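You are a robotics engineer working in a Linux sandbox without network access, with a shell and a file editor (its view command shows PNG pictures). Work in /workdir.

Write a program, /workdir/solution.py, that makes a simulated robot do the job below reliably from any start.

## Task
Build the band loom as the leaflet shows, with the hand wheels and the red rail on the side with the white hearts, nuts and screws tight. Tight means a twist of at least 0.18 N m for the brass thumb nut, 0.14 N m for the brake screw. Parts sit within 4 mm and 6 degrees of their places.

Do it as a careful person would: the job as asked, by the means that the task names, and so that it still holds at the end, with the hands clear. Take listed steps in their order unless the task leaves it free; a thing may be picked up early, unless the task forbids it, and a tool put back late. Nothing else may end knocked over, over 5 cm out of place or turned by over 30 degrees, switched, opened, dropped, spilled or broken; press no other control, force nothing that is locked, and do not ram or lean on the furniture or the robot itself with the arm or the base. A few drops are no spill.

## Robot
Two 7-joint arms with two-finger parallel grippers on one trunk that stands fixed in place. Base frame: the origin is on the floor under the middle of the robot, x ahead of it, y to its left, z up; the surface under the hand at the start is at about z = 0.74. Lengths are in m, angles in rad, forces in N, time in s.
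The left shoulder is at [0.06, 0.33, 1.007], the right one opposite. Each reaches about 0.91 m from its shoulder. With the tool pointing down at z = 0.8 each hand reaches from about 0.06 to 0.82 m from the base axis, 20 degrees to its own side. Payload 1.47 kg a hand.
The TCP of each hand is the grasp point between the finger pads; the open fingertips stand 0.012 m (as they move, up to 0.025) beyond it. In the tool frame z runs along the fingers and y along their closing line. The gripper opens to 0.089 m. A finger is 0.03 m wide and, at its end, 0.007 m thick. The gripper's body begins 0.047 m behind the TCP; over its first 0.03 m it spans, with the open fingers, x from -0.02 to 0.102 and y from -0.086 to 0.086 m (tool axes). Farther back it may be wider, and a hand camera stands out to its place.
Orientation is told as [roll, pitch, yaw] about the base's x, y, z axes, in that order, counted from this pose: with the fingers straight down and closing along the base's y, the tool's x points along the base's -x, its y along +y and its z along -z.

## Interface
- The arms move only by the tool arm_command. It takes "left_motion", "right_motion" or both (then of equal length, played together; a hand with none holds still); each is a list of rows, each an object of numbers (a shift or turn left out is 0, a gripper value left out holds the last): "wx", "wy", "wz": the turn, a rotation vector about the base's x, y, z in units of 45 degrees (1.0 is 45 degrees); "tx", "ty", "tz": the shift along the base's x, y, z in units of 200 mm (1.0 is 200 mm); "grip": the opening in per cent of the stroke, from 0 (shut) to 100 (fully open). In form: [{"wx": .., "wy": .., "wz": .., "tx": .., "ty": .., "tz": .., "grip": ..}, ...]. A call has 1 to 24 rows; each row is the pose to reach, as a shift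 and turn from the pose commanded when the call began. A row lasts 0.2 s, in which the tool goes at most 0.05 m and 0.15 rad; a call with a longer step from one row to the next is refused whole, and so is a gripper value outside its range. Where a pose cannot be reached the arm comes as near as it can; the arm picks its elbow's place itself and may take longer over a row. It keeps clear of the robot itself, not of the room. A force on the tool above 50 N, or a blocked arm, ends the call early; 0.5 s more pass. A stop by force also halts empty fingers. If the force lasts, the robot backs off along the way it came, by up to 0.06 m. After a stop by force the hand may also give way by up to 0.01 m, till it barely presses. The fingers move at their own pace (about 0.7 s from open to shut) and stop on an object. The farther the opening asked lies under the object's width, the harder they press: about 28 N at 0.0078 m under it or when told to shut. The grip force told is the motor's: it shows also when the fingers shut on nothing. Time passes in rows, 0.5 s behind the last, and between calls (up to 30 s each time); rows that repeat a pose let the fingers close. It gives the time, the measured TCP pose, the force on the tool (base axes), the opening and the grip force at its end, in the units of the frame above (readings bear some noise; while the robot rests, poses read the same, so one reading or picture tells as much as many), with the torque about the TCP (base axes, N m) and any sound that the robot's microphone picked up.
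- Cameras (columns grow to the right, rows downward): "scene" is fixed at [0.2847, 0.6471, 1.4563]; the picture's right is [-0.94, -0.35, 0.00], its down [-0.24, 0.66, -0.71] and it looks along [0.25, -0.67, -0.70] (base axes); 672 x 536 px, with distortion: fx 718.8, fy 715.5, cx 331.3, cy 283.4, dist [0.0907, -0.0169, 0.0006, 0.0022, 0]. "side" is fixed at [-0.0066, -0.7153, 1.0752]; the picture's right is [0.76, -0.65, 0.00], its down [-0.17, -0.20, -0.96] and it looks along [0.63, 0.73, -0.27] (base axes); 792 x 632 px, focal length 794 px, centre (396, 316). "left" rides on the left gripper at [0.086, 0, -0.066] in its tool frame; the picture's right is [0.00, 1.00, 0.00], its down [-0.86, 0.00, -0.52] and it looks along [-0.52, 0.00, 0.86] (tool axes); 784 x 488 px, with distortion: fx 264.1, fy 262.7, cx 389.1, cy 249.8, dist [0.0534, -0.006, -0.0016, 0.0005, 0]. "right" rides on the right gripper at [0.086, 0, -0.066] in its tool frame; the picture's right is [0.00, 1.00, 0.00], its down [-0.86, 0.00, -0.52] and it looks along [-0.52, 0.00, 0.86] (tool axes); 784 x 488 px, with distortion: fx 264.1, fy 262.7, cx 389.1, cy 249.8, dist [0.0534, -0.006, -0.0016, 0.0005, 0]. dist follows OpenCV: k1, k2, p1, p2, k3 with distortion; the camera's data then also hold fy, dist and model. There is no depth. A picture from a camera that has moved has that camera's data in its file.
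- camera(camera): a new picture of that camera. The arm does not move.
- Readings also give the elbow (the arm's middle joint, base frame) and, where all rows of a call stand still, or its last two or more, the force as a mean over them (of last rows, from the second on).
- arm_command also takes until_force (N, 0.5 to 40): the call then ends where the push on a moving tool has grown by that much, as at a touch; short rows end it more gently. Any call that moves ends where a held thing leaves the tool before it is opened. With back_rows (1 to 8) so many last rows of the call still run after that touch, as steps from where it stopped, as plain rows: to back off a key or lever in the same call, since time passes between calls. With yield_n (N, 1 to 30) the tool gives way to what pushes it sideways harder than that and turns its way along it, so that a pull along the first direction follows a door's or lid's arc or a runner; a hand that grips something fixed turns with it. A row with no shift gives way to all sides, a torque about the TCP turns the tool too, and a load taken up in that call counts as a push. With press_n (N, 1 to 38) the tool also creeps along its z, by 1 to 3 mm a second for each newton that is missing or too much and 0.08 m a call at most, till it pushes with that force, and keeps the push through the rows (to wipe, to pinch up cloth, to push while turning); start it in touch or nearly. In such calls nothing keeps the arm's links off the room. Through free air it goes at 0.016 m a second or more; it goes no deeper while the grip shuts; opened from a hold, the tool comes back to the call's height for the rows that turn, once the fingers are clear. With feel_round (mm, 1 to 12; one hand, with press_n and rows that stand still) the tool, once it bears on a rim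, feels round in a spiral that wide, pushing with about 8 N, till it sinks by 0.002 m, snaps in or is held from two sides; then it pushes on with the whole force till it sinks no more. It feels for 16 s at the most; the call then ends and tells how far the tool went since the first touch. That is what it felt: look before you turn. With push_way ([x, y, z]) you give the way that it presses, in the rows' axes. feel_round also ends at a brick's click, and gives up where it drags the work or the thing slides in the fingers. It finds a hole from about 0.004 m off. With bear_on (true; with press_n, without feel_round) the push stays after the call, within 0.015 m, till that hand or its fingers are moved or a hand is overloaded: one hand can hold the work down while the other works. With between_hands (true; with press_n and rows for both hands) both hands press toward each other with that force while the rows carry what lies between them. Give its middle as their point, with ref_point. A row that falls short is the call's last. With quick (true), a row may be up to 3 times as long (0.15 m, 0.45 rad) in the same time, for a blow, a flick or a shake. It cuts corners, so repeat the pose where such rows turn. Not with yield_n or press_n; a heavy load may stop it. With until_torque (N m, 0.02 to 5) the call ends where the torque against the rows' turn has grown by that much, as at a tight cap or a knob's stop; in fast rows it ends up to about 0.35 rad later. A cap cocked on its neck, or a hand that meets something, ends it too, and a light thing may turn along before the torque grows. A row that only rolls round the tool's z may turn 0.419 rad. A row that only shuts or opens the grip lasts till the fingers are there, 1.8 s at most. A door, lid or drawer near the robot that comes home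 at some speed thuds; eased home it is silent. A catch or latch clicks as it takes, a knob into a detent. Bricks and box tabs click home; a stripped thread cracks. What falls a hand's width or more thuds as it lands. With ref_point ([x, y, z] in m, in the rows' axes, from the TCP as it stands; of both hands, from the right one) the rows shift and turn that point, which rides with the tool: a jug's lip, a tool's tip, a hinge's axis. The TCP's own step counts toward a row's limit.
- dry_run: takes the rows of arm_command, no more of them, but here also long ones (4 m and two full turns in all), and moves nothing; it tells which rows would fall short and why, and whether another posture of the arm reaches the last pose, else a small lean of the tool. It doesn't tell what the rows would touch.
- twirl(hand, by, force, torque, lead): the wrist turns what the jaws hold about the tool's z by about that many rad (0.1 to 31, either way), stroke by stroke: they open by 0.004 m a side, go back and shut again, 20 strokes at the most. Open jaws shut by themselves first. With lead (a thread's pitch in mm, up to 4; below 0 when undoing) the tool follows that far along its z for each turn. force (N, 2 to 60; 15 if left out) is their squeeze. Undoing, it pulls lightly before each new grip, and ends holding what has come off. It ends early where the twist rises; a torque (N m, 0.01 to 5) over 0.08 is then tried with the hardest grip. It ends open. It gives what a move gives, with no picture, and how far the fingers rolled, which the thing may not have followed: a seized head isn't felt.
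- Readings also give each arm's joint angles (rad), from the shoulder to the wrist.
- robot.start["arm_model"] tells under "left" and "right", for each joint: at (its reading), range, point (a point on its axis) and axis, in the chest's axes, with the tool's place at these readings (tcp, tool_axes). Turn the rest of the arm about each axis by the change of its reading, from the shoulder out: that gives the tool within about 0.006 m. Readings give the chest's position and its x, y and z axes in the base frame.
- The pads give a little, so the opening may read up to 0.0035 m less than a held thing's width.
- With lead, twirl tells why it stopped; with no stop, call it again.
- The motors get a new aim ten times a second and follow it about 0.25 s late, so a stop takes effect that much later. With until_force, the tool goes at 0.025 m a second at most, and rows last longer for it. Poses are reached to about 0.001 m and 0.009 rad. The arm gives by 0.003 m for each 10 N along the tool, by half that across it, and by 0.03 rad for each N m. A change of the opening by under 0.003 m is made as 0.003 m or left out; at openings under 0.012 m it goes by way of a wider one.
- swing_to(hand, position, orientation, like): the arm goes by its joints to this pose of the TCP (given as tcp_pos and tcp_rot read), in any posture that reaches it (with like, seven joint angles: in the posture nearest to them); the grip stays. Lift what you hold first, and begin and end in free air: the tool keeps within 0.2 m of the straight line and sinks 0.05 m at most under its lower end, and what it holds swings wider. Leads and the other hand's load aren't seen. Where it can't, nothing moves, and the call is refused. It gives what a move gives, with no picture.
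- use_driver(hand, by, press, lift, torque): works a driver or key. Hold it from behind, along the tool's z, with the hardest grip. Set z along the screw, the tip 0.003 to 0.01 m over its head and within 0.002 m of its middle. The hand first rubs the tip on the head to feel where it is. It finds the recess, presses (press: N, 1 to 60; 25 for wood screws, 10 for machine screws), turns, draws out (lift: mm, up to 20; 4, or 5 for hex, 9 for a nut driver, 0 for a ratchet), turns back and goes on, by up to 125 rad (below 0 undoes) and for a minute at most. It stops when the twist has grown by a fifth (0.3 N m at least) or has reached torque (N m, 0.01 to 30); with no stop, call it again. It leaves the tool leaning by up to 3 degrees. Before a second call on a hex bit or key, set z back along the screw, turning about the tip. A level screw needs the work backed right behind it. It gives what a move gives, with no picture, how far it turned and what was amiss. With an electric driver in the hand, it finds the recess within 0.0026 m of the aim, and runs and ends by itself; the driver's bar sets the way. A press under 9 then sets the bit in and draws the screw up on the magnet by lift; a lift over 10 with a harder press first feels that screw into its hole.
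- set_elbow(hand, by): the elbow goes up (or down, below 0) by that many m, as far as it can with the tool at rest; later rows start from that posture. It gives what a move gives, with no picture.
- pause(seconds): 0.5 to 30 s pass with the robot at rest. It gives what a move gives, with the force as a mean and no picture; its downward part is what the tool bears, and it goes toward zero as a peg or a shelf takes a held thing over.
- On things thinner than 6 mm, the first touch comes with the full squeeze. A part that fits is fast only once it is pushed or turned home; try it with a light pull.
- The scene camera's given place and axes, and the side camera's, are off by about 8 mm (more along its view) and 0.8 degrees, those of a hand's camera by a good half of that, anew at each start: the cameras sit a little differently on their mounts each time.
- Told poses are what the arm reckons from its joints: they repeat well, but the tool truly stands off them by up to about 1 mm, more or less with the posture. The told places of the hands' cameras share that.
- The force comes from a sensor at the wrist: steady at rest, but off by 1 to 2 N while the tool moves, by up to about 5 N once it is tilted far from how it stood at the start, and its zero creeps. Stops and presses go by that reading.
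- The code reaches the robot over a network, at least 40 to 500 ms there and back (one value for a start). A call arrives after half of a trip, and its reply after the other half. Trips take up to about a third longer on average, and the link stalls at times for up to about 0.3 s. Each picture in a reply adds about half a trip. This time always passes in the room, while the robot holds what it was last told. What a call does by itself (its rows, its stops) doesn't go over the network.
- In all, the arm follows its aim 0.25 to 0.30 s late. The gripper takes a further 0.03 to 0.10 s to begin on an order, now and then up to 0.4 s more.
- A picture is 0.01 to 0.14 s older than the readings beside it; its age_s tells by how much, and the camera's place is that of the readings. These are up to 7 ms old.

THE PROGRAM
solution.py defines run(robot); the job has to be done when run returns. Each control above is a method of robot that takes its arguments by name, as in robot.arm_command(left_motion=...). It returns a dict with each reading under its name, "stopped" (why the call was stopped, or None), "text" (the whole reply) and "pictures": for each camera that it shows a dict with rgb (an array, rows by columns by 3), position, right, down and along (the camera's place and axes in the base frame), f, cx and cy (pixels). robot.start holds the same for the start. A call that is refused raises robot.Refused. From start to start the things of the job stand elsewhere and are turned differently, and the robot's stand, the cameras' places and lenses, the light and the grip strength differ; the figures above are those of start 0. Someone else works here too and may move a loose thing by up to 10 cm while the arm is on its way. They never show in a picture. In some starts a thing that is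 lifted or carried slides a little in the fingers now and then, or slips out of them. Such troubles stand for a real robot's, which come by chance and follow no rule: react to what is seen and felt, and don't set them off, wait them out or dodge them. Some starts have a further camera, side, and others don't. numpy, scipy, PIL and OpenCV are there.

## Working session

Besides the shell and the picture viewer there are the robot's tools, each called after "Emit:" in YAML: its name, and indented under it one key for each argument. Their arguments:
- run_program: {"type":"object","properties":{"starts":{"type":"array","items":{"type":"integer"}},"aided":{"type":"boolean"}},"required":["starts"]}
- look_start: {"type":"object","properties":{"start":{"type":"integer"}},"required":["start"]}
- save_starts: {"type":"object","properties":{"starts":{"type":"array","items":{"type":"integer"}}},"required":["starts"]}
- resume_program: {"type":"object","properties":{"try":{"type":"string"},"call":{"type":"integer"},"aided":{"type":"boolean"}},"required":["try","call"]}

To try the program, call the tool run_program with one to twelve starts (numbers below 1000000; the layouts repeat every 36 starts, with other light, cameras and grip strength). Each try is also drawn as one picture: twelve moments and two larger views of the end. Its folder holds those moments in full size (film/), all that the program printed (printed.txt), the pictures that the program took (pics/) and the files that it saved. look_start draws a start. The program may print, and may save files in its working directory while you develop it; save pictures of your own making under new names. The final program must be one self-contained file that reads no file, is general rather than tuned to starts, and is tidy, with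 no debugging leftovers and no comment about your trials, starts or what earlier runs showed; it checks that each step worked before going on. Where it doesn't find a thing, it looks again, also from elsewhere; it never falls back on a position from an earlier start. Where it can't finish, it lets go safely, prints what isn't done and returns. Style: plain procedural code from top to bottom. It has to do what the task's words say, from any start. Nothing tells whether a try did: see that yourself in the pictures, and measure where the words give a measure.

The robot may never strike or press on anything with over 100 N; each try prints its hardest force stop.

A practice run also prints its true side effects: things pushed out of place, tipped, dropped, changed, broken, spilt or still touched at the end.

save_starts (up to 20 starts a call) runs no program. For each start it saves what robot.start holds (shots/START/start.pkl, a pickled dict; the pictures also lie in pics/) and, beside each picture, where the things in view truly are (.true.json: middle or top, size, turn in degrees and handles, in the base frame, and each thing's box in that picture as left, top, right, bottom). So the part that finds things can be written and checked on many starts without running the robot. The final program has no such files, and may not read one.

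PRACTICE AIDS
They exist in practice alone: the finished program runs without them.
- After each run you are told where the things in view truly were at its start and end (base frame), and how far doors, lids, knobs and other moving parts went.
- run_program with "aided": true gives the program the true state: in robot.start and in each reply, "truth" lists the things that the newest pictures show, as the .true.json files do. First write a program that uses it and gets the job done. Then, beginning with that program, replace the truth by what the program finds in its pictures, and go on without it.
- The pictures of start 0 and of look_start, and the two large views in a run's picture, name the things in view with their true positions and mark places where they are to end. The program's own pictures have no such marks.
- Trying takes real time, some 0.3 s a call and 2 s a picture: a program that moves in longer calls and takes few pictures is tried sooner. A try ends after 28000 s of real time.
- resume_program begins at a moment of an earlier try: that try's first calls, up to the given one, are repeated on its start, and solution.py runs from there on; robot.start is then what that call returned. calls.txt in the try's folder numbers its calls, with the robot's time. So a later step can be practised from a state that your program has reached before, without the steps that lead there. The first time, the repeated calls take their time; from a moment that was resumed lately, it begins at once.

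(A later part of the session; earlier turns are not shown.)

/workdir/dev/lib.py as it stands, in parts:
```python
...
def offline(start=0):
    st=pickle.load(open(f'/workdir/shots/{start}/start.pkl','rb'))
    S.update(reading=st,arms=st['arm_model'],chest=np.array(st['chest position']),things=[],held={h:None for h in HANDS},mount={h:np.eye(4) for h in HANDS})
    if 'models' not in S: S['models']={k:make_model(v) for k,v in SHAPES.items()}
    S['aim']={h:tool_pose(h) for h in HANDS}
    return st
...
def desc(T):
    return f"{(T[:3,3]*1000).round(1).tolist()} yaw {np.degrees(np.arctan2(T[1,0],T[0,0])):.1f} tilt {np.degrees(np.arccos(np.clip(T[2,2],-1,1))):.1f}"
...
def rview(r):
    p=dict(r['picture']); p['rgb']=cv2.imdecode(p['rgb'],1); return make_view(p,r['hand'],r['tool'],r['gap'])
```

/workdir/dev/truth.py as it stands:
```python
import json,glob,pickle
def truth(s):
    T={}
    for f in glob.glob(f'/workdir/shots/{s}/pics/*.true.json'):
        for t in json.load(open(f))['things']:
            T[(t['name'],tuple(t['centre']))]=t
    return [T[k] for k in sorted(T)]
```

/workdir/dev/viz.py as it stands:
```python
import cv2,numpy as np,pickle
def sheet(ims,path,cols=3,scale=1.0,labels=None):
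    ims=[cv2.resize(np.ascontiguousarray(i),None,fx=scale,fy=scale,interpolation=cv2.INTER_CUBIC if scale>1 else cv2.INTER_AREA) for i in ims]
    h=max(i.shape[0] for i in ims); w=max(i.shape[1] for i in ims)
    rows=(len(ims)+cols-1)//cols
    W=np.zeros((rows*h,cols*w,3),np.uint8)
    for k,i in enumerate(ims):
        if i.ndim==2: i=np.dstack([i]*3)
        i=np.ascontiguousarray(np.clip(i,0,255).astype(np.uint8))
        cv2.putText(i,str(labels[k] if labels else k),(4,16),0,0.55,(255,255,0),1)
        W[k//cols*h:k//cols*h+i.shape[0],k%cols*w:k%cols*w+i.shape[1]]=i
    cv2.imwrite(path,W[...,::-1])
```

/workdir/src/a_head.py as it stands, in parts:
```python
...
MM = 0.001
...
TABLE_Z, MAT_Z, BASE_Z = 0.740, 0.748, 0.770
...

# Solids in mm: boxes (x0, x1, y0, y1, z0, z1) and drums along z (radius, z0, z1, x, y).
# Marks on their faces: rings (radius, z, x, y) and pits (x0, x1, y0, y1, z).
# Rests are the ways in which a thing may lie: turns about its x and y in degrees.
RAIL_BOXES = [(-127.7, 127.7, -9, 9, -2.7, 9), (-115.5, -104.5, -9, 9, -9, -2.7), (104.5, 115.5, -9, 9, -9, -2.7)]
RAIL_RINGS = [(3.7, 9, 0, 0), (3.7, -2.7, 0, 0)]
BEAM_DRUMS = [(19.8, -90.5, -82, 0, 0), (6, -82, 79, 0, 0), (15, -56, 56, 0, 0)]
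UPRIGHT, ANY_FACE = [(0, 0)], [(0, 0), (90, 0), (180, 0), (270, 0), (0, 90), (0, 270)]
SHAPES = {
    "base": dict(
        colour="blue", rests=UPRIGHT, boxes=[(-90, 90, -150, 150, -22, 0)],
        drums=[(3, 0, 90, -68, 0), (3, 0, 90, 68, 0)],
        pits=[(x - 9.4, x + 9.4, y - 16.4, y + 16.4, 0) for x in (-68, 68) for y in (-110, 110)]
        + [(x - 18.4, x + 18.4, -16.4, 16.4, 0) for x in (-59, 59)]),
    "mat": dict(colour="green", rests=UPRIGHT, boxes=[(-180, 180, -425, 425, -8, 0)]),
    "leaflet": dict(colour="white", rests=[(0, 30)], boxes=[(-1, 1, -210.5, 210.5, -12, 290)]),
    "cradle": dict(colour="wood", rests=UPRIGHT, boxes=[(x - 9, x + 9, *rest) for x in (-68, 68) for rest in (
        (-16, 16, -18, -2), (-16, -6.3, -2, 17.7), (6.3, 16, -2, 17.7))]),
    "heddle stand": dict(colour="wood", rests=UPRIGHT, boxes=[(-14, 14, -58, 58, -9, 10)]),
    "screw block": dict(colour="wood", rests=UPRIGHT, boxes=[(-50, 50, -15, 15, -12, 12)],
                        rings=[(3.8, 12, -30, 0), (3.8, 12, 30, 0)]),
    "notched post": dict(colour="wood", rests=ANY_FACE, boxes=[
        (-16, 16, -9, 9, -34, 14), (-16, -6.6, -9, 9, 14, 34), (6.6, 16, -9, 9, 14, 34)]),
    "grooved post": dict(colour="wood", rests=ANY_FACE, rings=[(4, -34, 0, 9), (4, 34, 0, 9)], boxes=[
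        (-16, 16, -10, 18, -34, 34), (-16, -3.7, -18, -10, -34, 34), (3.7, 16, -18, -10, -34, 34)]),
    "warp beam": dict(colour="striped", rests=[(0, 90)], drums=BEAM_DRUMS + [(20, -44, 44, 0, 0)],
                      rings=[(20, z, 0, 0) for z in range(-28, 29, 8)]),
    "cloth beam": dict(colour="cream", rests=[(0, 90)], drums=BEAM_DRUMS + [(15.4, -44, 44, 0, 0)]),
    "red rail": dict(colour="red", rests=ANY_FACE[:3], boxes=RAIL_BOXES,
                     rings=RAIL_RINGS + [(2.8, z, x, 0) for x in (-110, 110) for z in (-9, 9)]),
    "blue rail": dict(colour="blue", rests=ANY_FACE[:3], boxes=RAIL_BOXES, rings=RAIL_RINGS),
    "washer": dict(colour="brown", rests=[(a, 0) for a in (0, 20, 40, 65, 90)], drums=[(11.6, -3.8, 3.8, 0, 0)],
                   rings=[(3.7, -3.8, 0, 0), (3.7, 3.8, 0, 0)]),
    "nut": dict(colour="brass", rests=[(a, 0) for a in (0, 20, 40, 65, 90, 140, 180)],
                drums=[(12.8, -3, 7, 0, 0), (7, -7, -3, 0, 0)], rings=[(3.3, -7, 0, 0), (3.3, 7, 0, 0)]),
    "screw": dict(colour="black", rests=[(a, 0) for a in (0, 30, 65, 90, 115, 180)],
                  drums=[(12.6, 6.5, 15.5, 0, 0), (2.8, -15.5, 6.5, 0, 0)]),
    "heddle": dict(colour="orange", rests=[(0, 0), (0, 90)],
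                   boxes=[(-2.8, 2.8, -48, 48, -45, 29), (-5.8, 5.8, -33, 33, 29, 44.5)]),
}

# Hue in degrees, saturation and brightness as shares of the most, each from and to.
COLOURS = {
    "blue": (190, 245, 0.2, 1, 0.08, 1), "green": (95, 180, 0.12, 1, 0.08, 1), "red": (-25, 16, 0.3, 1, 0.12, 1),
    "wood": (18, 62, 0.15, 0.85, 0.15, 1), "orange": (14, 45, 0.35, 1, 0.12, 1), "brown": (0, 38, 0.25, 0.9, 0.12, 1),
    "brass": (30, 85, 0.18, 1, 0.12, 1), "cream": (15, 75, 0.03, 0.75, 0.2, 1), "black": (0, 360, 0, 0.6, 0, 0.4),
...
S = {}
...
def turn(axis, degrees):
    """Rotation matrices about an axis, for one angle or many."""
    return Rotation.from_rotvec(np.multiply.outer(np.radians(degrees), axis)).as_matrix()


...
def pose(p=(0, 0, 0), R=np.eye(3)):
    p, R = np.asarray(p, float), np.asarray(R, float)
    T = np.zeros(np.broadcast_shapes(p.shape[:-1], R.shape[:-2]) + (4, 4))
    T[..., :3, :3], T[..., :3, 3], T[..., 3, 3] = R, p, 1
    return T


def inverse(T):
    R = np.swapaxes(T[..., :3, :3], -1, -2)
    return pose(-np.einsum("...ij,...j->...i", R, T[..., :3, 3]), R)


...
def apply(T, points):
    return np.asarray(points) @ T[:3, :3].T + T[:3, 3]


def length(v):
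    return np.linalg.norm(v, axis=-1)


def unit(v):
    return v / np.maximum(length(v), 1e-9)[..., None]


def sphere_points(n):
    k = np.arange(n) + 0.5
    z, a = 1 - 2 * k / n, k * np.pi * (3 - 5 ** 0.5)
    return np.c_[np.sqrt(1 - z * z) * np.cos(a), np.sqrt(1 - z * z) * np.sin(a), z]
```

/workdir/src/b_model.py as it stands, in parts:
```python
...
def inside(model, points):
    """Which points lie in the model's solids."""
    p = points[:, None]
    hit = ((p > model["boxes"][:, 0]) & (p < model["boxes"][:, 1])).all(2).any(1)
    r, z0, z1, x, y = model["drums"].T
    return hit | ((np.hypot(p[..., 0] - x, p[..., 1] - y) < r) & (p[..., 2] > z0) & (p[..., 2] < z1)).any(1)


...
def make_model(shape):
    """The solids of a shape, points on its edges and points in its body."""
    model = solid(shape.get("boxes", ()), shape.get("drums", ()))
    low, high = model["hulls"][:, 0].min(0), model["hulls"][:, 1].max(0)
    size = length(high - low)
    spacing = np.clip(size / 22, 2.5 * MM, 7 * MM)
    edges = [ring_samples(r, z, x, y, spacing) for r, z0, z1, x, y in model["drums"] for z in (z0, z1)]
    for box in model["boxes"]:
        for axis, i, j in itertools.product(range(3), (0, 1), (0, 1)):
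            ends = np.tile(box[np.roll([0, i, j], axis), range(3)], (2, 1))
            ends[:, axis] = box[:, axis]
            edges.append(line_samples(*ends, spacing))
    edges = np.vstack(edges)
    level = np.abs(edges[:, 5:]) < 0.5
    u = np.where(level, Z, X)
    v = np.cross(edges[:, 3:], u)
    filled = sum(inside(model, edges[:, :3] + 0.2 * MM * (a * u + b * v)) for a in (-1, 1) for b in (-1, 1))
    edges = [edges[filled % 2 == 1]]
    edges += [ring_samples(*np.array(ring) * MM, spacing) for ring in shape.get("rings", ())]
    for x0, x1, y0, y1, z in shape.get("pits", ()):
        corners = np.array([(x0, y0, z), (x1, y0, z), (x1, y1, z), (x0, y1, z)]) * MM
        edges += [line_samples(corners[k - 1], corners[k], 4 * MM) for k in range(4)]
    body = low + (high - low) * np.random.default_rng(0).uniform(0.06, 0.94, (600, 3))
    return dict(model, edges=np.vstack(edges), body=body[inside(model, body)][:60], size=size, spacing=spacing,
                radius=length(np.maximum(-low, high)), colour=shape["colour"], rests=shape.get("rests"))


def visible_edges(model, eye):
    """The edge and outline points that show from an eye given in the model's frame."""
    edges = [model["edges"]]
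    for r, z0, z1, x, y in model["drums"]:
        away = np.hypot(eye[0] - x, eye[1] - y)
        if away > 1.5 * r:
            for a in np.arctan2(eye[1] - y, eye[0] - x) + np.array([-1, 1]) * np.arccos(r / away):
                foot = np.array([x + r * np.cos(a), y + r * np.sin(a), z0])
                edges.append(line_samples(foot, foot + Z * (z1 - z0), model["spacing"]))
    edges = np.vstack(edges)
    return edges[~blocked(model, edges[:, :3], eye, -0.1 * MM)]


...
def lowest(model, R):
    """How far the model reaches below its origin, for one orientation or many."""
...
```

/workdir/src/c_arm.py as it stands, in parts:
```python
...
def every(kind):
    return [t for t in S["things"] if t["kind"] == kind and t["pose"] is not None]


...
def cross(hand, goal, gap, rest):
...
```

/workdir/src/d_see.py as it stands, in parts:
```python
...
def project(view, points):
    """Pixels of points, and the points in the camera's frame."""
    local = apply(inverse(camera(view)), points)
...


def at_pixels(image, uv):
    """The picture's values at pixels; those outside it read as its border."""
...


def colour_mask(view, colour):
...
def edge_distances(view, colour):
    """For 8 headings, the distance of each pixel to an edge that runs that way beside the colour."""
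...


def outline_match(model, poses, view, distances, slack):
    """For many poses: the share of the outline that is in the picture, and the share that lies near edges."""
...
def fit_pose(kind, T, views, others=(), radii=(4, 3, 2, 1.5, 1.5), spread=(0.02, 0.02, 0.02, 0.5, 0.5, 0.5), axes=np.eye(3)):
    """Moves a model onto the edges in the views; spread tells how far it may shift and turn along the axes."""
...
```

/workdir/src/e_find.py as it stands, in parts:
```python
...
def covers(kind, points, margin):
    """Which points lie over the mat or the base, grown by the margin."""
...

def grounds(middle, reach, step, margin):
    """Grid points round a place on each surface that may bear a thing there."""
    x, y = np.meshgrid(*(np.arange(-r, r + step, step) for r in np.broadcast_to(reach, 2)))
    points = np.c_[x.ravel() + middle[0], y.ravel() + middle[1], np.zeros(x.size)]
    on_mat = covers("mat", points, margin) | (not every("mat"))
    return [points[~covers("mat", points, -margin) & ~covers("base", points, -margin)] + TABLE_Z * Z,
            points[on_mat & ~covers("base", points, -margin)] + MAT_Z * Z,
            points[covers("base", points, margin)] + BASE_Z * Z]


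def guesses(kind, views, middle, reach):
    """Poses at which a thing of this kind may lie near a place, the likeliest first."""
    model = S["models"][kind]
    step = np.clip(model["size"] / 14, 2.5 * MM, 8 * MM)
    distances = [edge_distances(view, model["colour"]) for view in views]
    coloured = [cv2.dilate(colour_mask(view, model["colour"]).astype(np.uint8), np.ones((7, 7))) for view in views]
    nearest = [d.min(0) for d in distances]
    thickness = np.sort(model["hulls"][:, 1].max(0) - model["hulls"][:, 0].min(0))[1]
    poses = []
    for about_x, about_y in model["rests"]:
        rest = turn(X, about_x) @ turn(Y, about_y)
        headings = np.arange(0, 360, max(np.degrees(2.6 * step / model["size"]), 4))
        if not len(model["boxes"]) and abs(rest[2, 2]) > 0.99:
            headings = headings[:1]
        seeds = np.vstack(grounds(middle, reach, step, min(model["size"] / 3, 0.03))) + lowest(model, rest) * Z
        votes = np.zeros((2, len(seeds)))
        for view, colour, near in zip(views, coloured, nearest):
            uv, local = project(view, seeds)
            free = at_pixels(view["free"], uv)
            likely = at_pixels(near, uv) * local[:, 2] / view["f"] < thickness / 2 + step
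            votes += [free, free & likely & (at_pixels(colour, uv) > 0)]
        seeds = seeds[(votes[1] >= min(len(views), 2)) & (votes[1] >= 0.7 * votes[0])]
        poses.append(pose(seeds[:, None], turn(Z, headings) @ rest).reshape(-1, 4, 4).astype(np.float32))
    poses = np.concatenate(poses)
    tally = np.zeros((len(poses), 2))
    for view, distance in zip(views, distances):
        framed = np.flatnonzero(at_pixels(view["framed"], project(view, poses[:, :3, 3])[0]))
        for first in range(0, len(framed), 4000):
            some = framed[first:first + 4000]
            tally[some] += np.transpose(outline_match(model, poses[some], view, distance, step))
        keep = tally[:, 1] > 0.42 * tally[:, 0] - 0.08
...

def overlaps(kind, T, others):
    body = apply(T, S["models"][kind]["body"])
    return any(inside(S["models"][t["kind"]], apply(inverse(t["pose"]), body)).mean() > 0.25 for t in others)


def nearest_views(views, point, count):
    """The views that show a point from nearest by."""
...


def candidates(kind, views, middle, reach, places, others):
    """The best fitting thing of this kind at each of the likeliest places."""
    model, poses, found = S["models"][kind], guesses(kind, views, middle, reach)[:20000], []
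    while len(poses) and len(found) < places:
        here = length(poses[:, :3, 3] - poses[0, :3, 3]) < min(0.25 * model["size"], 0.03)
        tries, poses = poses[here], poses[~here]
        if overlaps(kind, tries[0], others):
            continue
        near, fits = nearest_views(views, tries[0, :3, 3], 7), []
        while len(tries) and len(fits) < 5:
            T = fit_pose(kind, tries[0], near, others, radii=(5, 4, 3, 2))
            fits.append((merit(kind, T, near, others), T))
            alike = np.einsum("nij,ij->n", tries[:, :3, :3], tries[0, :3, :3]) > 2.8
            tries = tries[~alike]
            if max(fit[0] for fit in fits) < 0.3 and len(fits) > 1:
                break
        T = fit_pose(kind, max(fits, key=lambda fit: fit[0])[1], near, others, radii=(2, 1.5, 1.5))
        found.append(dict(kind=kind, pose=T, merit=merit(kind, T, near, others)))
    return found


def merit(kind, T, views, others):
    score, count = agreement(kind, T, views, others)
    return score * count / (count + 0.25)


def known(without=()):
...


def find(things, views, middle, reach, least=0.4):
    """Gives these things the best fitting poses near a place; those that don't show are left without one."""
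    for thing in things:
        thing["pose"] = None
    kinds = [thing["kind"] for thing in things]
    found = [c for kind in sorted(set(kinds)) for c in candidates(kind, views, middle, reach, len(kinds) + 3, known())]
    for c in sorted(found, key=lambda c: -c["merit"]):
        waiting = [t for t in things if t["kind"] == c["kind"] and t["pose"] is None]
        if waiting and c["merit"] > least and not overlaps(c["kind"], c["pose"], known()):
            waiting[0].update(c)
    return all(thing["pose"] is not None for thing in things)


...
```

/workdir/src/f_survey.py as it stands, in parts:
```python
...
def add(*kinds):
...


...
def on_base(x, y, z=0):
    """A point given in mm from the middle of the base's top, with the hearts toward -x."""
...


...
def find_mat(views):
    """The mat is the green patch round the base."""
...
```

```bash
cd /workdir/dev; grep -l -i "error\|Traceback" ../runs/008*/log.txt; grep -c "set_e" ../runs/008*/log.txt | tr '\n' ' '; cat >> lib.py <<'E'
from truth import truth
NAMES={'wooden washer':'washer','brake rail':'red rail','plain rail':'blue rail','rigid heddle':'heddle','brass thumb nut':'nut','brake screw':'screw'}
def true_list(s): return [dict(t,kind=NAMES.get(t['name'],t['name'])) for t in truth(s%36)]
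SURV=['007_start0','007_start5']+[f'008_start{s}' for s in (2,3,6,8,9,12,16,19,21,30)]
def load(run):
    d=pickle.load(open(f'/workdir/runs/{run}/rec.pkl','rb')); S['mount']=d['mount']; S['things']=d['things']; return d
E
cat > col.py <<'E'
from lib import *
offline()
import collections
for run in SURV:
    d=load(run); s=int(run.split('start')[1]); T=true_list(s); acc=collections.defaultdict(list)
    for r in d['rec'][3:]:
        v=rview(r); hsv=cv2.cvtColor(np.clip(v['rgb'],0,255)/255,cv2.COLOR_RGB2HSV)
        pts=[(t['kind'],np.array(t['centre'])+np.random.normal(0,1,(20,3))*(.003 if t['kind'] not in('nut','washer') else 0)+(0 if t['kind'] not in('nut','washer') else np.c_[.008*np.cos(np.arange(20)),.008*np.sin(np.arange(20)),np.full(20,.004)])) for t in T if t['kind'] in('nut','washer','notched post','grooved post','heddle','cloth beam')]
        pts+=[('table',np.array([on_base(x,y,-30) for x in (180,200) for y in range(-400,-200,20)]+[on_base(x,y,-30) for x in (200,250,300) for y in range(300,400,20)]))]
        pts+=[('heart',np.array([on_base(-69,y) for y in(-55,55)]))]
        for k,P in pts:
            uv,l=project(v,P); ok=at_pixels(v['free'],uv)&(length(l)<.42)
            acc[k.split()[-1],v['hand'][0]]+=list(at_pixels(hsv,uv[ok]))
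    for h in 'lr':
        print(s,h,' | '.join(f"{k} h{np.percentile(a[:,0],[15,50,85]).round().astype(int)} s{np.percentile(a[:,1]*100,[15,50,85]).round().astype(int)}".replace('[ ','[') for k in(('table','post','washer','nut') if h=='l' else('table','heddle','beam')) for a in[np.array(acc[k,h])] if len(a)))
E
python3 col.py
```

```text
../runs/008_start12/log.txt:0 ../runs/008_start16/log.txt:0 ../runs/008_start19/log.txt:0 ../runs/008_start2/log.txt:0 ../runs/008_start21/log.txt:0 ../runs/008_start3/log.txt:0 ../runs/008_start30/log.txt:0 ../runs/008_start6/log.txt:0 ../runs/008_start8/log.txt:0 ../runs/008_start9/log.txt:0 0 l table h[34 35 36] s[23 31 35] | post h[38 41 44] s[33 40 43] | washer h[23 26 45] s[22 40 48] | nut h[42  44 117] s[6 57 63]
0 r table h[30 31 32] s[39 42 44] | heddle h[28 29 30] s[61 64 68] | beam h[36 37 38] s[25 26 28]
5 l table h[32 33 35] s[35 41 47] | post h[35 37 39] s[39 47 51] | washer h[24 25 27] s[44 52 60] | nut h[37 39 44] s[54 67 75]
5 r table h[30 31 32] s[36 38 41] | heddle h[28 28 29] s[57 64 69] | beam h[38 39 47] s[20 24 28]
2 l table h[32 34 36] s[19 24 28] | post h[37 41 45] s[26 32 38] | washer h[21 24 26] s[34 47 50] | nut h[43 45 52] s[46 59 62]
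2 r table h[35 35 36] s[26 28 33] | heddle h[29 31 33] s[48 54 61] | beam h[48 50 60] s[8 13 16]
3 l table h[30 31 33] s[34 40 42] | post h[33 35 37] s[39 42 49] | washer h[23 25 34] s[39 54 61] | nut h[37 40 42] s[56 65 69]
3 r table h[32 33 34] s[34 37 40] | heddle h[29 30 31] s[52 58 62] | beam h[41 42 50] s[16 19 21]
6 l table h[35 37 39] s[24 32 38] | post h[39 41 45] s[33 38 43] | washer h[25 27 31] s[38 47 56] | nut h[41 44 47] s[57 65 70]
6 r table h[34 35 35] s[35 36 42] | heddle h[29 31 32] s[53 61 66] | beam h[42 43 46] s[21 23 25]
8 l table h[32 33 33] s[40 42 46] | post h[34 36 40] s[43 48 55] | washer h[24 25 26] s[47 53 62] | nut h[36 38 42] s[56 70 74]
8 r table h[35 36 36] s[34 37 42] | heddle h[30 31 33] s[54 58 65] | beam h[43 44 46] s[22 23 25]
9 l table h[29 32 35] s[18 20 26] | post h[38 40 47] s[24 30 35] | washer h[20 22 25] s[22 38 43] | nut h[42 43 46] s[51 58 60]
9 r table h[31 33 34] s[19 22 29] | heddle h[29 30 31] s[45 53 62] | beam h[47 51 58] s[7  9 11]
12 l table h[31 33 35] s[28 31 38] | post h[35 37 41] s[36 43 48] | washer h[23 25 27] s[38 45 57] | nut h[40 42 63] s[0 52 66]
12 r table h[32 33 34] s[35 37 42] | heddle h[29 30 31] s[56 61 68] | beam h[40 43 44] s[20 23 25]
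16 l table h[31 33 41] s[28 31 37] | post h[37 41 44] s[29 41 47] | washer h[24 26 28] s[38 46 54] | nut h[38 42 58] s[33 55 68]
16 r table h[31 32 33] s[30 32 36] | heddle h[29 30 31] s[45 51 60] | beam h[41 43 54] s[14 18 21]
19 l table h[31 33 34] s[33 37 45] | post h[35 39 40] s[39 47 49] | washer h[26 27 33] s[42 54 62] | nut h[38 40 42] s[63 67 70]
19 r table h[33 34 35] s[34 36 40] | heddle h[30 31 32] s[53 56 65] | beam h[41 43 46] s[20 22 25]
21 l table h[32 34 36] s[28 33 36] | post h[37 39 43] s[34 38 44] | washer h[24 25 27] s[38 47 52] | nut h[42 43 49] s[46 63 64]
21 r table h[35 36 37] s[27 29 34] | heddle h[30 32 36] s[49 54 61] | beam h[47 48 52] s[11 14 16]
30 l table h[34 35 37] s[33 38 42] | post h[37 39 42] s[38 45 50] | washer h[25 26 30] s[44 50 58] | nut h[42 43 51] s[56 63 68]
30 r table h[35  36 211] s[29 34 40] | heddle h[31 32 33] s[54 60 64] | beam h[46 49 53] s[14 18 21]
```

```bash
cd /workdir; python3 - <<'E'
p='src/a_head.py'; s=open(p).read()
old=s[s.index('# Solids in mm'):s.index('# Hue in')]
new='''# Solids in mm: boxes (x0, x1, y0, y1, z0, z1) and drums along z (radius, z0, z1, x, y).
# Marks on their faces: rings (radius, z, x, y) and pits (x0, x1, y0, y1, z).
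# rests: the thing's own directions that may point up as it lies.  flip: a half turn about this axis changes nothing.
RAIL_BOXES = [(-127.7, 127.7, -9, 9, -2.7, 9), (-115.5, -104.5, -9, 9, -9, -2.7), (104.5, 115.5, -9, 9, -9, -2.7)]
RAIL_RINGS = [(3.7, 9, 0, 0), (3.7, -2.7, 0, 0)]
BEAM_DRUMS = [(19.8, -90.5, -82, 0, 0), (6, -82, 79, 0, 0), (15, -56, 56, 0, 0)]
SHAPES = {
    "base": dict(
        colour="blue", rests=[Z], flip=Z, boxes=[(-90, 90, -150, 150, -22, 0)],
        drums=[(3, 0, 90, -68, 0), (3, 0, 90, 68, 0)],
        pits=[(x - 9.4, x + 9.4, y - 16.4, y + 16.4, 0) for x in (-68, 68) for y in (-110, 110)]
        + [(x - 18.4, x + 18.4, -16.4, 16.4, 0) for x in (-59, 59)]),
    "mat": dict(colour="green", rests=[Z], flip=Z, boxes=[(-180, 180, -425, 425, -8, 0)]),
    "leaflet": dict(colour="white", rests=[0.866 * Z - 0.5 * X], boxes=[(-1, 1, -210.5, 210.5, -12, 290)]),
    "cradle": dict(colour="wood", rests=[Z], flip=Z, boxes=[(x - 9, x + 9, *rest) for x in (-68, 68) for rest in (
        (-16, 16, -18, -2), (-16, -6.3, -2, 17.7), (6.3, 16, -2, 17.7))]),
    "heddle stand": dict(colour="wood", rests=[Z], flip=Z, boxes=[(-14, 14, -58, 58, -9, 10)]),
    "screw block": dict(colour="wood", rests=[Z], flip=Z, boxes=[(-50, 50, -15, 15, -12, 12)],
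                        rings=[(3.8, 12, -30, 0), (3.8, 12, 30, 0)]),
    "notched post": dict(colour="wood", rests=[Z, -Z, X, Y], flip=Z, boxes=[
        (-16, 16, -9, 9, -34, 14), (-16, -6.6, -9, 9, 14, 34), (6.6, 16, -9, 9, 14, 34)]),
    "grooved post": dict(colour="wood", rests=[Z, X, Y, -Y], flip=Y, rings=[(4, -34, 0, 9), (4, 34, 0, 9)], boxes=[
        (-16, 16, -10, 18, -34, 34), (-16, -3.7, -18, -10, -34, 34), (3.7, 16, -18, -10, -34, 34)]),
    "warp beam": dict(colour="striped", rests=[X], drums=BEAM_DRUMS + [(20, -44, 44, 0, 0)],
                      rings=[(20, z, 0, 0) for z in range(-28, 29, 8)]),
    "cloth beam": dict(colour="cream", rests=[X], drums=BEAM_DRUMS + [(15.4, -44, 44, 0, 0)]),
    "red rail": dict(colour="red", rests=[Z, -Z, Y], flip=Z, boxes=RAIL_BOXES,
                     rings=RAIL_RINGS + [(2.8, z, x, 0) for x in (-110, 110) for z in (-9, 9)]),
    "blue rail": dict(colour="blue", rests=[Z, -Z, Y], flip=Z, boxes=RAIL_BOXES, rings=RAIL_RINGS),
    "washer": dict(colour="brown", rests=[Z, X], flip=X, drums=[(11.6, -3.8, 3.8, 0, 0)],
                   rings=[(3.7, -3.8, 0, 0), (3.7, 3.8, 0, 0)]),
    "nut": dict(colour="brass", rests=[Z, -Z, X], drums=[(12.8, -3, 7, 0, 0), (7, -7, -3, 0, 0)],
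                rings=[(3.3, -7, 0, 0), (3.3, 7, 0, 0)]),
    "screw": dict(colour="black", rests=[X, -Z, 0.914 * X + 0.407 * Z],
                  drums=[(12.6, 6.5, 15.5, 0, 0), (2.8, -15.5, 6.5, 0, 0)]),
    "heddle": dict(colour="orange", rests=[Z, X], flip=Z,
                   boxes=[(-2.8, 2.8, -48, 48, -45, 29), (-5.8, 5.8, -33, 33, 29, 44.5)]),
}

'''
s=s.replace(old,new)
old=s[s.index('def sphere_points'):]
s=s.replace(old,'''def turn_onto(a, b):
    """The shortest turn that takes one direction to another."""
    axis = np.cross(a, b)
    if length(axis) < 1e-6:
        axis = np.cross(a, np.eye(3)[np.argmin(np.abs(a))])
    return turn(unit(axis), np.degrees(np.arccos(np.clip(unit(a) @ unit(b), -1, 1))))
''')
s=s.replace('"brown": (0, 38, 0.25, 0.9, 0.12, 1)','"brown": (0, 33, 0.15, 0.9, 0.12, 1)')
open(p,'w').write(s)

p='src/b_model.py'; s=open(p).read()
old=s[s.index('    return dict(model, edges='):s.index('def visible_edges')]
s=s.replace(old,'''    flips = np.array([np.eye(3)] + ([turn(shape["flip"], 180)] if "flip" in shape else []))
    return dict(model, edges=np.vstack(edges), body=body[inside(model, body)][:60], size=size, spacing=spacing,
                low=low, high=high, radius=length(np.maximum(-low, high)), round=not len(model["boxes"]), flips=flips,
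                colour=shape["colour"], rests=np.array(shape.get("rests", [Z])))


def angles_to(model, R, others):
    """The angles in degrees from an orientation to others, not counting turns that change nothing."""
    between = np.swapaxes(others @ model["flips"][:, None], -1, -2) @ R
    cosine = between[..., 2, 2] if model["round"] else (np.trace(between, axis1=-2, axis2=-1) - 1) / 2
    return np.degrees(np.arccos(np.clip(cosine.max(0), -1, 1)))


def distinct(model, R, degrees):
    """The numbers of the orientations that differ from all earlier ones."""
    left, kept = np.arange(len(R)), []
    while len(left):
        kept.append(left[0])
        left = left[angles_to(model, R[left[0]], R[left]) > degrees]
    return kept


''')
open(p,'w').write(s)

p='src/e_find.py'; s=open(p).read()
old=s[s.index('def grounds'):s.index('def overlaps')]
new='''def grounds(middle, reach, step, margin):
    """Grid points round a place, on each surface that may bear a thing there."""
    x, y = np.meshgrid(*(np.arange(-r, r + step, step) for r in np.broadcast_to(reach, 2)))
    points = np.c_[x.ravel() + middle[0], y.ravel() + middle[1], np.zeros(x.size)]
    off_base = ~covers("base", points, -margin)
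    return np.vstack([points[off_base & ~covers("mat", points, -margin)] + TABLE_Z * Z,
                      points[off_base & covers("mat", points, margin)] + MAT_Z * Z,
                      points[covers("base", points, margin)] + BASE_Z * Z])


def ground_under(point):
    return BASE_Z if covers("base", point[None], 0)[0] else MAT_Z if covers("mat", point[None], 0)[0] else TABLE_Z


def orientations(model, step, leaning):
    """The orientations in which a thing may lie, or else lean."""
    ups = model["rests"]
    if leaning:
        slopes = [a for a in np.arange(0, 360, 22.5) if a % 90 or model["round"]]
        ups = [turn(axis, a) @ up for axis, up in ((Y, Z), (X, Z))[:2 - model["round"]] for a in slopes]
    headings = turn(Z, np.arange(0, 360, 180 / np.ceil(min(model["size"] / step * 1.2, 45))))
    R = np.concatenate([headings @ turn_onto(up, Z) for up in ups])
    return R[distinct(model, R, 3 if len(headings) > 40 else 7)]


def guesses(kind, views, middle, reach, thorough):
    """Poses at which a thing of this kind may be near a place, the likeliest first."""
    model = S["models"][kind]
    step = np.clip(model["size"] / 14, 2.5 * MM, 8 * MM)
    distances = [edge_distances(view, model["colour"]) for view in views]
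    thickness = np.sort(model["high"] - model["low"])[1]
    likely = [(d.min(0), cv2.dilate(colour_mask(view, model["colour"]).astype(np.uint8), np.ones((7, 7))) > 0)
              for view, d in zip(views, distances)]
    ground = grounds(middle, reach, step, min(model["size"] / 3, 0.03))
    choices = [(ground, orientations(model, step, False))]
    if thorough:
        choices.append((ground, orientations(model, step, True)))
    elif model["size"] < 0.05:
        brink = covers("mat", ground, 0.02) & ~covers("mat", ground, -0.01)
        choices.append((ground[brink], orientations(model, step, True)))
    poses = []
    for points, R in choices:
        heights = np.round(lowest(model, R), 3)
        for height in np.unique(heights):
            seeds, votes = points + height * Z, np.zeros((2, len(points)))
            for view, (near, coloured) in zip(views, likely):
                uv, local = project(view, seeds)
                free = at_pixels(view["free"], uv)
                votes += [free, free & at_pixels(coloured, uv)
                          & (at_pixels(near, uv) * local[:, 2] / view["f"] < thickness / 2 + step)]
            seeds = seeds[(votes[1] >= min(len(views), 2)) & (votes[1] >= 0.6 * votes[0])]
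            poses.append(pose(seeds[:, None], R[heights == height]).reshape(-1, 4, 4).astype(np.float32))
    poses = np.concatenate(poses)
    tally = np.zeros((len(poses), 2))
    for view, distance in zip(views, distances):
        framed = np.flatnonzero(at_pixels(view["framed"], project(view, poses[:, :3, 3])[0]))
        for first in range(0, len(framed), 4000):
            some = framed[first:first + 4000]
            tally[some] += np.transpose(outline_match(model, poses[some], view, distance, step))
        keep = tally[:, 1] > 0.4 * tally[:, 0] - 0.1
        poses, tally = poses[keep], tally[keep]
    return poses[np.argsort(-tally[:, 1] / (tally[:, 0] + 0.6))[:20000]].astype(float)


def laid_flat(model, T):
    """The pose in which the thing rests on the surface under it, if it nearly does."""
    ups = (model["flips"] @ model["rests"].T).transpose(0, 2, 1).reshape(-1, 3)
    up = T[2, :3]
    if model["round"]:
        ups = np.c_[np.outer(length(ups[:, :2]), unit(up[:2])), ups[:, 2]]
    rest = ups[np.argmax(ups @ up)]
    if rest @ up < 0.96:
        return None
    R = turn_onto(T[:3, :3] @ rest, Z) @ T[:3, :3]
    return pose([*T[:2, 3], ground_under(T[:3, 3]) + lowest(model, R)], R)


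def settle(kind, T, views, others):
    """Fits a thing as it lies flat and as it leans; gives the merit and the pose of the more credible fit."""
    model = S["models"][kind]
    free = fit_pose(kind, T, views, others, (5, 4, 3, 2))
    hovering = np.abs(free[2, 3] - lowest(model, free[:3, :3]) - np.array([TABLE_Z, MAT_Z, BASE_Z])).min()
    fits = [(merit(kind, free, views, others) - np.clip(0.02 + 15 * hovering, 0.05, 0.12), free)]
    flat = laid_flat(model, free)
    flat = laid_flat(model, T) if flat is None else flat
    if flat is not None:
        flat = fit_pose(kind, flat, views, others, (3, 2), (0.02, 0.02, 1e-5, 1e-4, 1e-4, 0.5))
        flat = fit_pose(kind, flat, views, others, (2, 1.5), (0.02, 0.02, 1e-4, 1e-4, 1e-4, 0.5))
        fits.append((merit(kind, flat, views, others), flat))
    return max(fits, key=lambda fit: fit[0])


def look_alikes(model, T):
    """The other poses in which the thing would fill the same room."""
    extent, middle = model["high"] - model["low"], (model["high"] + model["low"]) / 2
    R = Rotation.create_group("O").as_matrix()
    R = np.concatenate([[np.eye(3)], R[np.abs(np.abs(R) @ extent - extent).max(1) < 5 * MM]])
    return [T @ pose(middle - r @ middle, r) for r in R[distinct(model, R, 10)][1:]]


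'''
s=s.replace(old,new)
old=s[s.index('def candidates'):s.index('def merit')]
new='''def candidates(kind, views, poses, places, others):
    """The best fitting thing of this kind at each of the likeliest places."""
    model, found = S["models"][kind], []
    while len(poses) and len(found) < places:
        here = length(poses[:, :3, 3] - poses[0, :3, 3]) < min(0.25 * model["size"], 0.03)
        tries, poses = poses[here][:300], poses[~here]
        if overlaps(kind, tries[0], others):
            continue
        near = nearest_views(views, tries[0, :3, 3], 7)
        fits = [settle(kind, T, near, others) for T in tries[distinct(model, tries[:, :3, :3], 25)[:3]]]
        score, T = max(fits, key=lambda fit: fit[0])
        if score > 0.3:
            fits += [settle(kind, other, near, others) for other in look_alikes(model, T)]
            score, T = max(fits, key=lambda fit: fit[0])
        found.append(dict(kind=kind, pose=T, merit=score))
        if score > 0.5:
            poses = poses[~inside(model, apply(inverse(T), poses[:, :3, 3]))]
    return found


'''
s=s.replace(old,new)
s=s.replace('def find(things, views, middle, reach, least=0.4):','def find(things, views, middle, reach, least=0.42, thorough=False):')
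s=s.replace('''    found = [c for kind in sorted(set(kinds)) for c in candidates(kind, views, middle, reach, len(kinds) + 3, known())]
''','''    found = [c for kind in sorted(set(kinds))
             for c in candidates(kind, views, guesses(kind, views, middle, reach, thorough), len(kinds) + 3, known())]
''')
open(p,'w').write(s)
E
cat >> src/f_survey.py <<'E'


def find_parts(views):
    middle, reach = on_base(60, 0), (0.31, 0.47)
    find_mat(views)
    for kinds in (["warp beam", "cloth beam"], ["cradle"] * 2, ["screw block", "heddle stand"], ["heddle"],
                  ["red rail", "blue rail"], ["notched post"] * 4 + ["grooved post"] * 2, ["nut"] * 2, ["washer"] * 2,
                  ["screw"] * 2):
        find(add(*kinds), views, middle, reach)
E
cd dev; cat > ev.py <<'E'
from lib import *
import lib
offline()
def compare(s,things,tag=''):
    T=true_list(s); out=[]; lo={}
    for t in things:
        if t['pose'] is None: out.append('MISSING '+t['kind']); continue
        lo[t['kind']]=min(lo.get(t['kind'],1),t.get('merit',1))
        c=[q for q in T if q['kind']==t['kind']]
        if not c:
            if t['kind'] in('cradle','screw block','heddle stand'):
                rel=apply(inverse(every('base')[0]['pose']),t['pose'][:3,3])*1000
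                if min(length(rel-e) for e in([10,-225,-4],[10,-295,-4],[-100,-385,-10],[50,-385,-13]))>3 or t['pose'][2,2]<.999: out.append(f"{t['kind']} {rel.round()} {desc(t['pose'])}")
            continue
        p=apply(t['pose'],[0,0,-.0078 if 'beam' in t['kind'] else 0]); q=min(c,key=lambda q:length(p-q['centre'])); d=length(p-q['centre'])*1000
        tilt=np.degrees(np.arccos(np.clip(t['pose'][2,2],-1,1)))
        if t['kind'] in('washer','grooved post'): tilt=min(tilt,180-tilt)
        yaw=np.degrees(np.arctan2(t['pose'][1,0],t['pose'][0,0])); dy=0
        if q['tilt']<10 and not S['models'][t['kind']]['round']:
            if t['kind']=='grooved post': dy=(np.degrees(np.arctan2(-t['pose'][0,1],t['pose'][1,1]))-q['yaw']+180)%360-180
            else: dy=(yaw-q['yaw']+90)%180-90
        if t['kind']=='screw' and d>15: out.append(f"screw2 {desc(t['pose'])} m{t['merit']:.2f}"); continue
        if d>3 or abs(tilt-q['tilt'])>4 or abs(dy)>3: out.append(f"{t['kind']} d{d:.1f} tilt {tilt:.0f}/{q['tilt']} dy{dy:.0f} m{t['merit']:.2f} at {q['centre']}")
    print(s,tag,' '.join(f"{k[:4]}{v*100:.0f}" for k,v in lo.items() if k not in('mat','base','leaflet')),*['\n     '+o for o in out],flush=True)
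if __name__=='__main__':
  for run in [SURV[int(a)] for a in sys.argv[1:]]:
    d=load(run); s=int(run.split('start')[1]); V=[rview(r) for r in d['rec']]; S['things']=S['things'][:2]
    t0=time.time(); find_parts(V); compare(s,S['things'],f'{time.time()-t0:.0f}s')
    pickle.dump(S['things'],open(f'/workdir/runs/{run}/found.pkl','wb'))
E
export OMP_NUM_THREADS=1 OPENBLAS_NUM_THREADS=1; python3 ev.py 0 1 2 3 4 5 > o1.txt 2>&1 & python3 ev.py 6 7 8 9 10 11 > o2.txt 2>&1; wait; cat o1.txt o2.txt
```

```text
0 45s scre61 hedd55 red 44 notc43 groo44 wash47 
     MISSING warp beam 
     MISSING cloth beam 
     MISSING cradle 
     MISSING cradle 
     heddle stand [  56. -384.  -13.] [564.0, -404.6, 757.0] yaw 89.7 tilt 0.0 
     MISSING heddle 
     MISSING blue rail 
     MISSING notched post 
     grooved post d3.0 tilt 1/0 dy-2 m0.44 at [0.722, 0.253, 0.774] 
     MISSING grooved post 
     MISSING nut 
     MISSING nut 
     MISSING screw 
     MISSING screw
5 46s warp53 clot51 crad60 scre69 hedd61 hedd53 red 59 blue75 notc46 groo49 nut46 wash76 scre52 
     MISSING cradle 
     heddle stand [  50. -385.  -12.] [709.7, -256.8, 757.6] yaw 90.0 tilt 180.0 
     heddle d3.2 tilt 0/0 dy-0 m0.53 at [0.71, -0.255, 0.796] 
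     MISSING washer 
     screw2 [486.3, -242.5, 760.5] yaw 16.4 tilt 90.0 m0.61
2 45s warp66 clot60 scre72 hedd59 red 75 blue48 notc61 groo62 nut63 wash45 scre55 
     MISSING cradle 
     MISSING cradle 
     heddle stand [  50. -385.  -13.] [459.6, -305.6, 756.9] yaw 90.0 tilt 178.9 
     MISSING heddle 
     blue rail d2.1 tilt 12/0 dy0 m0.48 at [0.542, 0.08, 0.757] 
     washer d780.3 tilt 90/0 dy0 m0.45 at [0.285, 0.392, 0.752] 
     screw2 [237.1, -200.8, 759.4] yaw -110.5 tilt 89.5 m0.55 
     MISSING screw
3 48s scre50 red 45 blue52 notc45 groo45 nut45 wash43 
     MISSING warp beam 
     MISSING cloth beam 
     MISSING cradle 
     MISSING cradle 
     screw block [-102. -386.  -11.] [459.7, -357.3, 758.8] yaw 0.3 tilt 179.6 
     MISSING heddle stand 
     MISSING heddle 
     red rail d36.3 tilt 0/0 dy0 m0.45 at [0.415, 0.03, 0.757] 
     grooved post d3.4 tilt 90/90 dy0 m0.47 at [0.76, 0.168, 0.756] 
     MISSING nut 
     washer d4.1 tilt 7/0 dy0 m0.43 at [0.471, 0.447, 0.752] 
     MISSING washer 
     MISSING screw 
     MISSING screw
6 38s warp51 clot48 scre51 red 48 blue56 groo44 nut47 wash55 
     MISSING cradle 
     MISSING cradle 
     screw block [ -98. -386.  -13.] [358.9, -255.5, 757.5] yaw -0.3 tilt 179.9 
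     MISSING heddle stand 
     MISSING heddle 
     red rail d2.5 tilt 5/0 dy-1 m0.48 at [0.315, 0.13, 0.757] 
     blue rail d7.3 tilt 3/0 dy-1 m0.56 at [0.598, 0.03, 0.757] 
     MISSING notched post 
     MISSING notched post 
     MISSING notched post 
     MISSING notched post 
     grooved post d3.3 tilt 90/90 dy0 m0.44 at [0.663, 0.468, 0.758] 
     nut d3.0 tilt 3/0 dy0 m0.47 at [0.281, 0.337, 0.755] 
     MISSING nut 
     MISSING washer 
     MISSING screw 
     MISSING screw
8 41s scre43 hedd45 red 49 blue45 notc43 groo52 wash56 
     MISSING warp beam 
     MISSING cloth beam 
     MISSING cradle 
     MISSING cradle 
     screw block [-106. -382.  -10.] [460.4, -405.4, 759.9] yaw 1.0 tilt 0.0 
     heddle stand [  44. -388.  -13.] [610.9, -407.9, 757.4] yaw 92.5 tilt 179.3 
     MISSING heddle 
     red rail d3.7 tilt 0/0 dy1 m0.49 at [0.415, -0.02, 0.757] 
     blue rail d2.5 tilt 180/0 dy2 m0.45 at [0.692, -0.02, 0.757] 
     MISSING nut 
     MISSING nut 
     MISSING washer 
     MISSING screw 
     MISSING screw
9 48s clot56 scre65 hedd43 red 70 blue49 notc43 groo51 nut53 wash56 scre52 
     MISSING warp beam 
     MISSING cradle 
     MISSING cradle 
     screw block [-100. -386.  -12.] [410.2, -355.0, 758.4] yaw 0.2 tilt 179.1 
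     heddle stand [247. 403. -21.] [757.9, 433.9, 749.0] yaw 92.1 tilt 0.0 
     MISSING heddle 
     blue rail d3.9 tilt 4/0 dy-1 m0.49 at [0.642, 0.03, 0.757] 
     notched post d590.2 tilt 90/90 dy0 m0.43 at [0.719, 0.211, 0.756] 
     grooved post d3.5 tilt 0/0 dy0 m0.55 at [0.491, 0.407, 0.782] 
     screw2 [381.4, -312.2, 760.5] yaw -29.5 tilt 90.0 m0.56
12 48s clot48 crad50 scre63 red 52 blue52 notc56 groo53 nut58 wash66 scre51 
     MISSING warp beam 
     cradle [  10. -296.   -6.] [520.6, -265.1, 764.2] yaw 0.1 tilt 179.7 
     MISSING cradle 
     screw block [-100. -386.  -11.] [410.8, -355.2, 758.7] yaw -0.1 tilt 178.9 
     MISSING heddle stand 
     MISSING heddle 
     red rail d3.3 tilt 174/0 dy0 m0.52 at [0.365, 0.03, 0.757] 
     blue rail d2.9 tilt 9/0 dy0 m0.52 at [0.642, 0.03, 0.757] 
     MISSING grooved post 
     MISSING nut 
     screw2 [775.7, -56.0, 757.3] yaw 91.0 tilt 85.9 m0.54 
     screw2 [337.5, -248.3, 760.6] yaw 113.4 tilt 90.0 m0.51
16 48s clot47 crad51 scre66 red 62 blue48 notc57 groo70 nut52 wash71 scre47 
     MISSING warp beam 
     MISSING cradle 
     screw block [-102. -385.  -11.] [510.1, -456.1, 758.8] yaw 0.4 tilt 178.4 
     MISSING heddle stand 
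     MISSING heddle 
     blue rail d5.2 tilt 1/0 dy0 m0.48 at [0.748, -0.224, 0.757] 
     screw2 [457.1, -435.4, 760.6] yaw 146.0 tilt 90.0 m0.54 
     screw2 [430.8, -360.5, 756.9] yaw -112.9 tilt 66.0 m0.47
19 44s clot53 crad51 scre66 hedd59 red 45 notc45 groo45 nut43 wash47 
     MISSING warp beam 
     MISSING cradle 
     screw block [ -99. -385.  -11.] [460.5, -254.7, 759.0] yaw -0.0 tilt 179.0 
     heddle stand [  55. -385.  -13.] [615.2, -254.9, 757.1] yaw 90.0 tilt 179.0 
     MISSING heddle 
     red rail d3.9 tilt 10/0 dy0 m0.45 at [0.415, 0.13, 0.757] 
     MISSING blue rail 
     MISSING notched post 
     MISSING notched post 
     MISSING nut 
     washer d835.4 tilt 90/0 dy0 m0.47 at [0.603, 0.529, 0.752] 
     MISSING washer 
     MISSING screw 
     MISSING screw
21 39s warp45 clot46 crad46 scre57 red 52 blue55 notc44 groo54 nut52 wash55 scre50 
     MISSING cradle 
     MISSING heddle stand 
     MISSING heddle 
     red rail d4.9 tilt 4/0 dy-1 m0.52 at [0.315, 0.03, 0.757] 
     notched post d649.1 tilt 90/0 dy19 m0.46 at [0.543, 0.292, 0.782] 
     notched post d651.6 tilt 90/0 dy19 m0.44 at [0.543, 0.292, 0.782] 
     screw2 [283.5, -240.8, 760.5] yaw 49.0 tilt 90.0 m0.50 
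     MISSING screw
30 42s clot51 crad52 scre74 hedd64 red 57 blue58 notc54 groo48 nut55 wash71 scre46 
     MISSING warp beam 
     cradle [  10. -296.   -6.] [470.8, -216.1, 764.1] yaw 0.0 tilt 179.5 
     MISSING cradle 
     heddle stand [  49. -386.  -14.] [510.8, -306.1, 756.5] yaw 89.8 tilt 179.5 
     MISSING heddle 
     screw2 [294.9, -279.9, 760.6] yaw -5.3 tilt 90.0 m0.51
```

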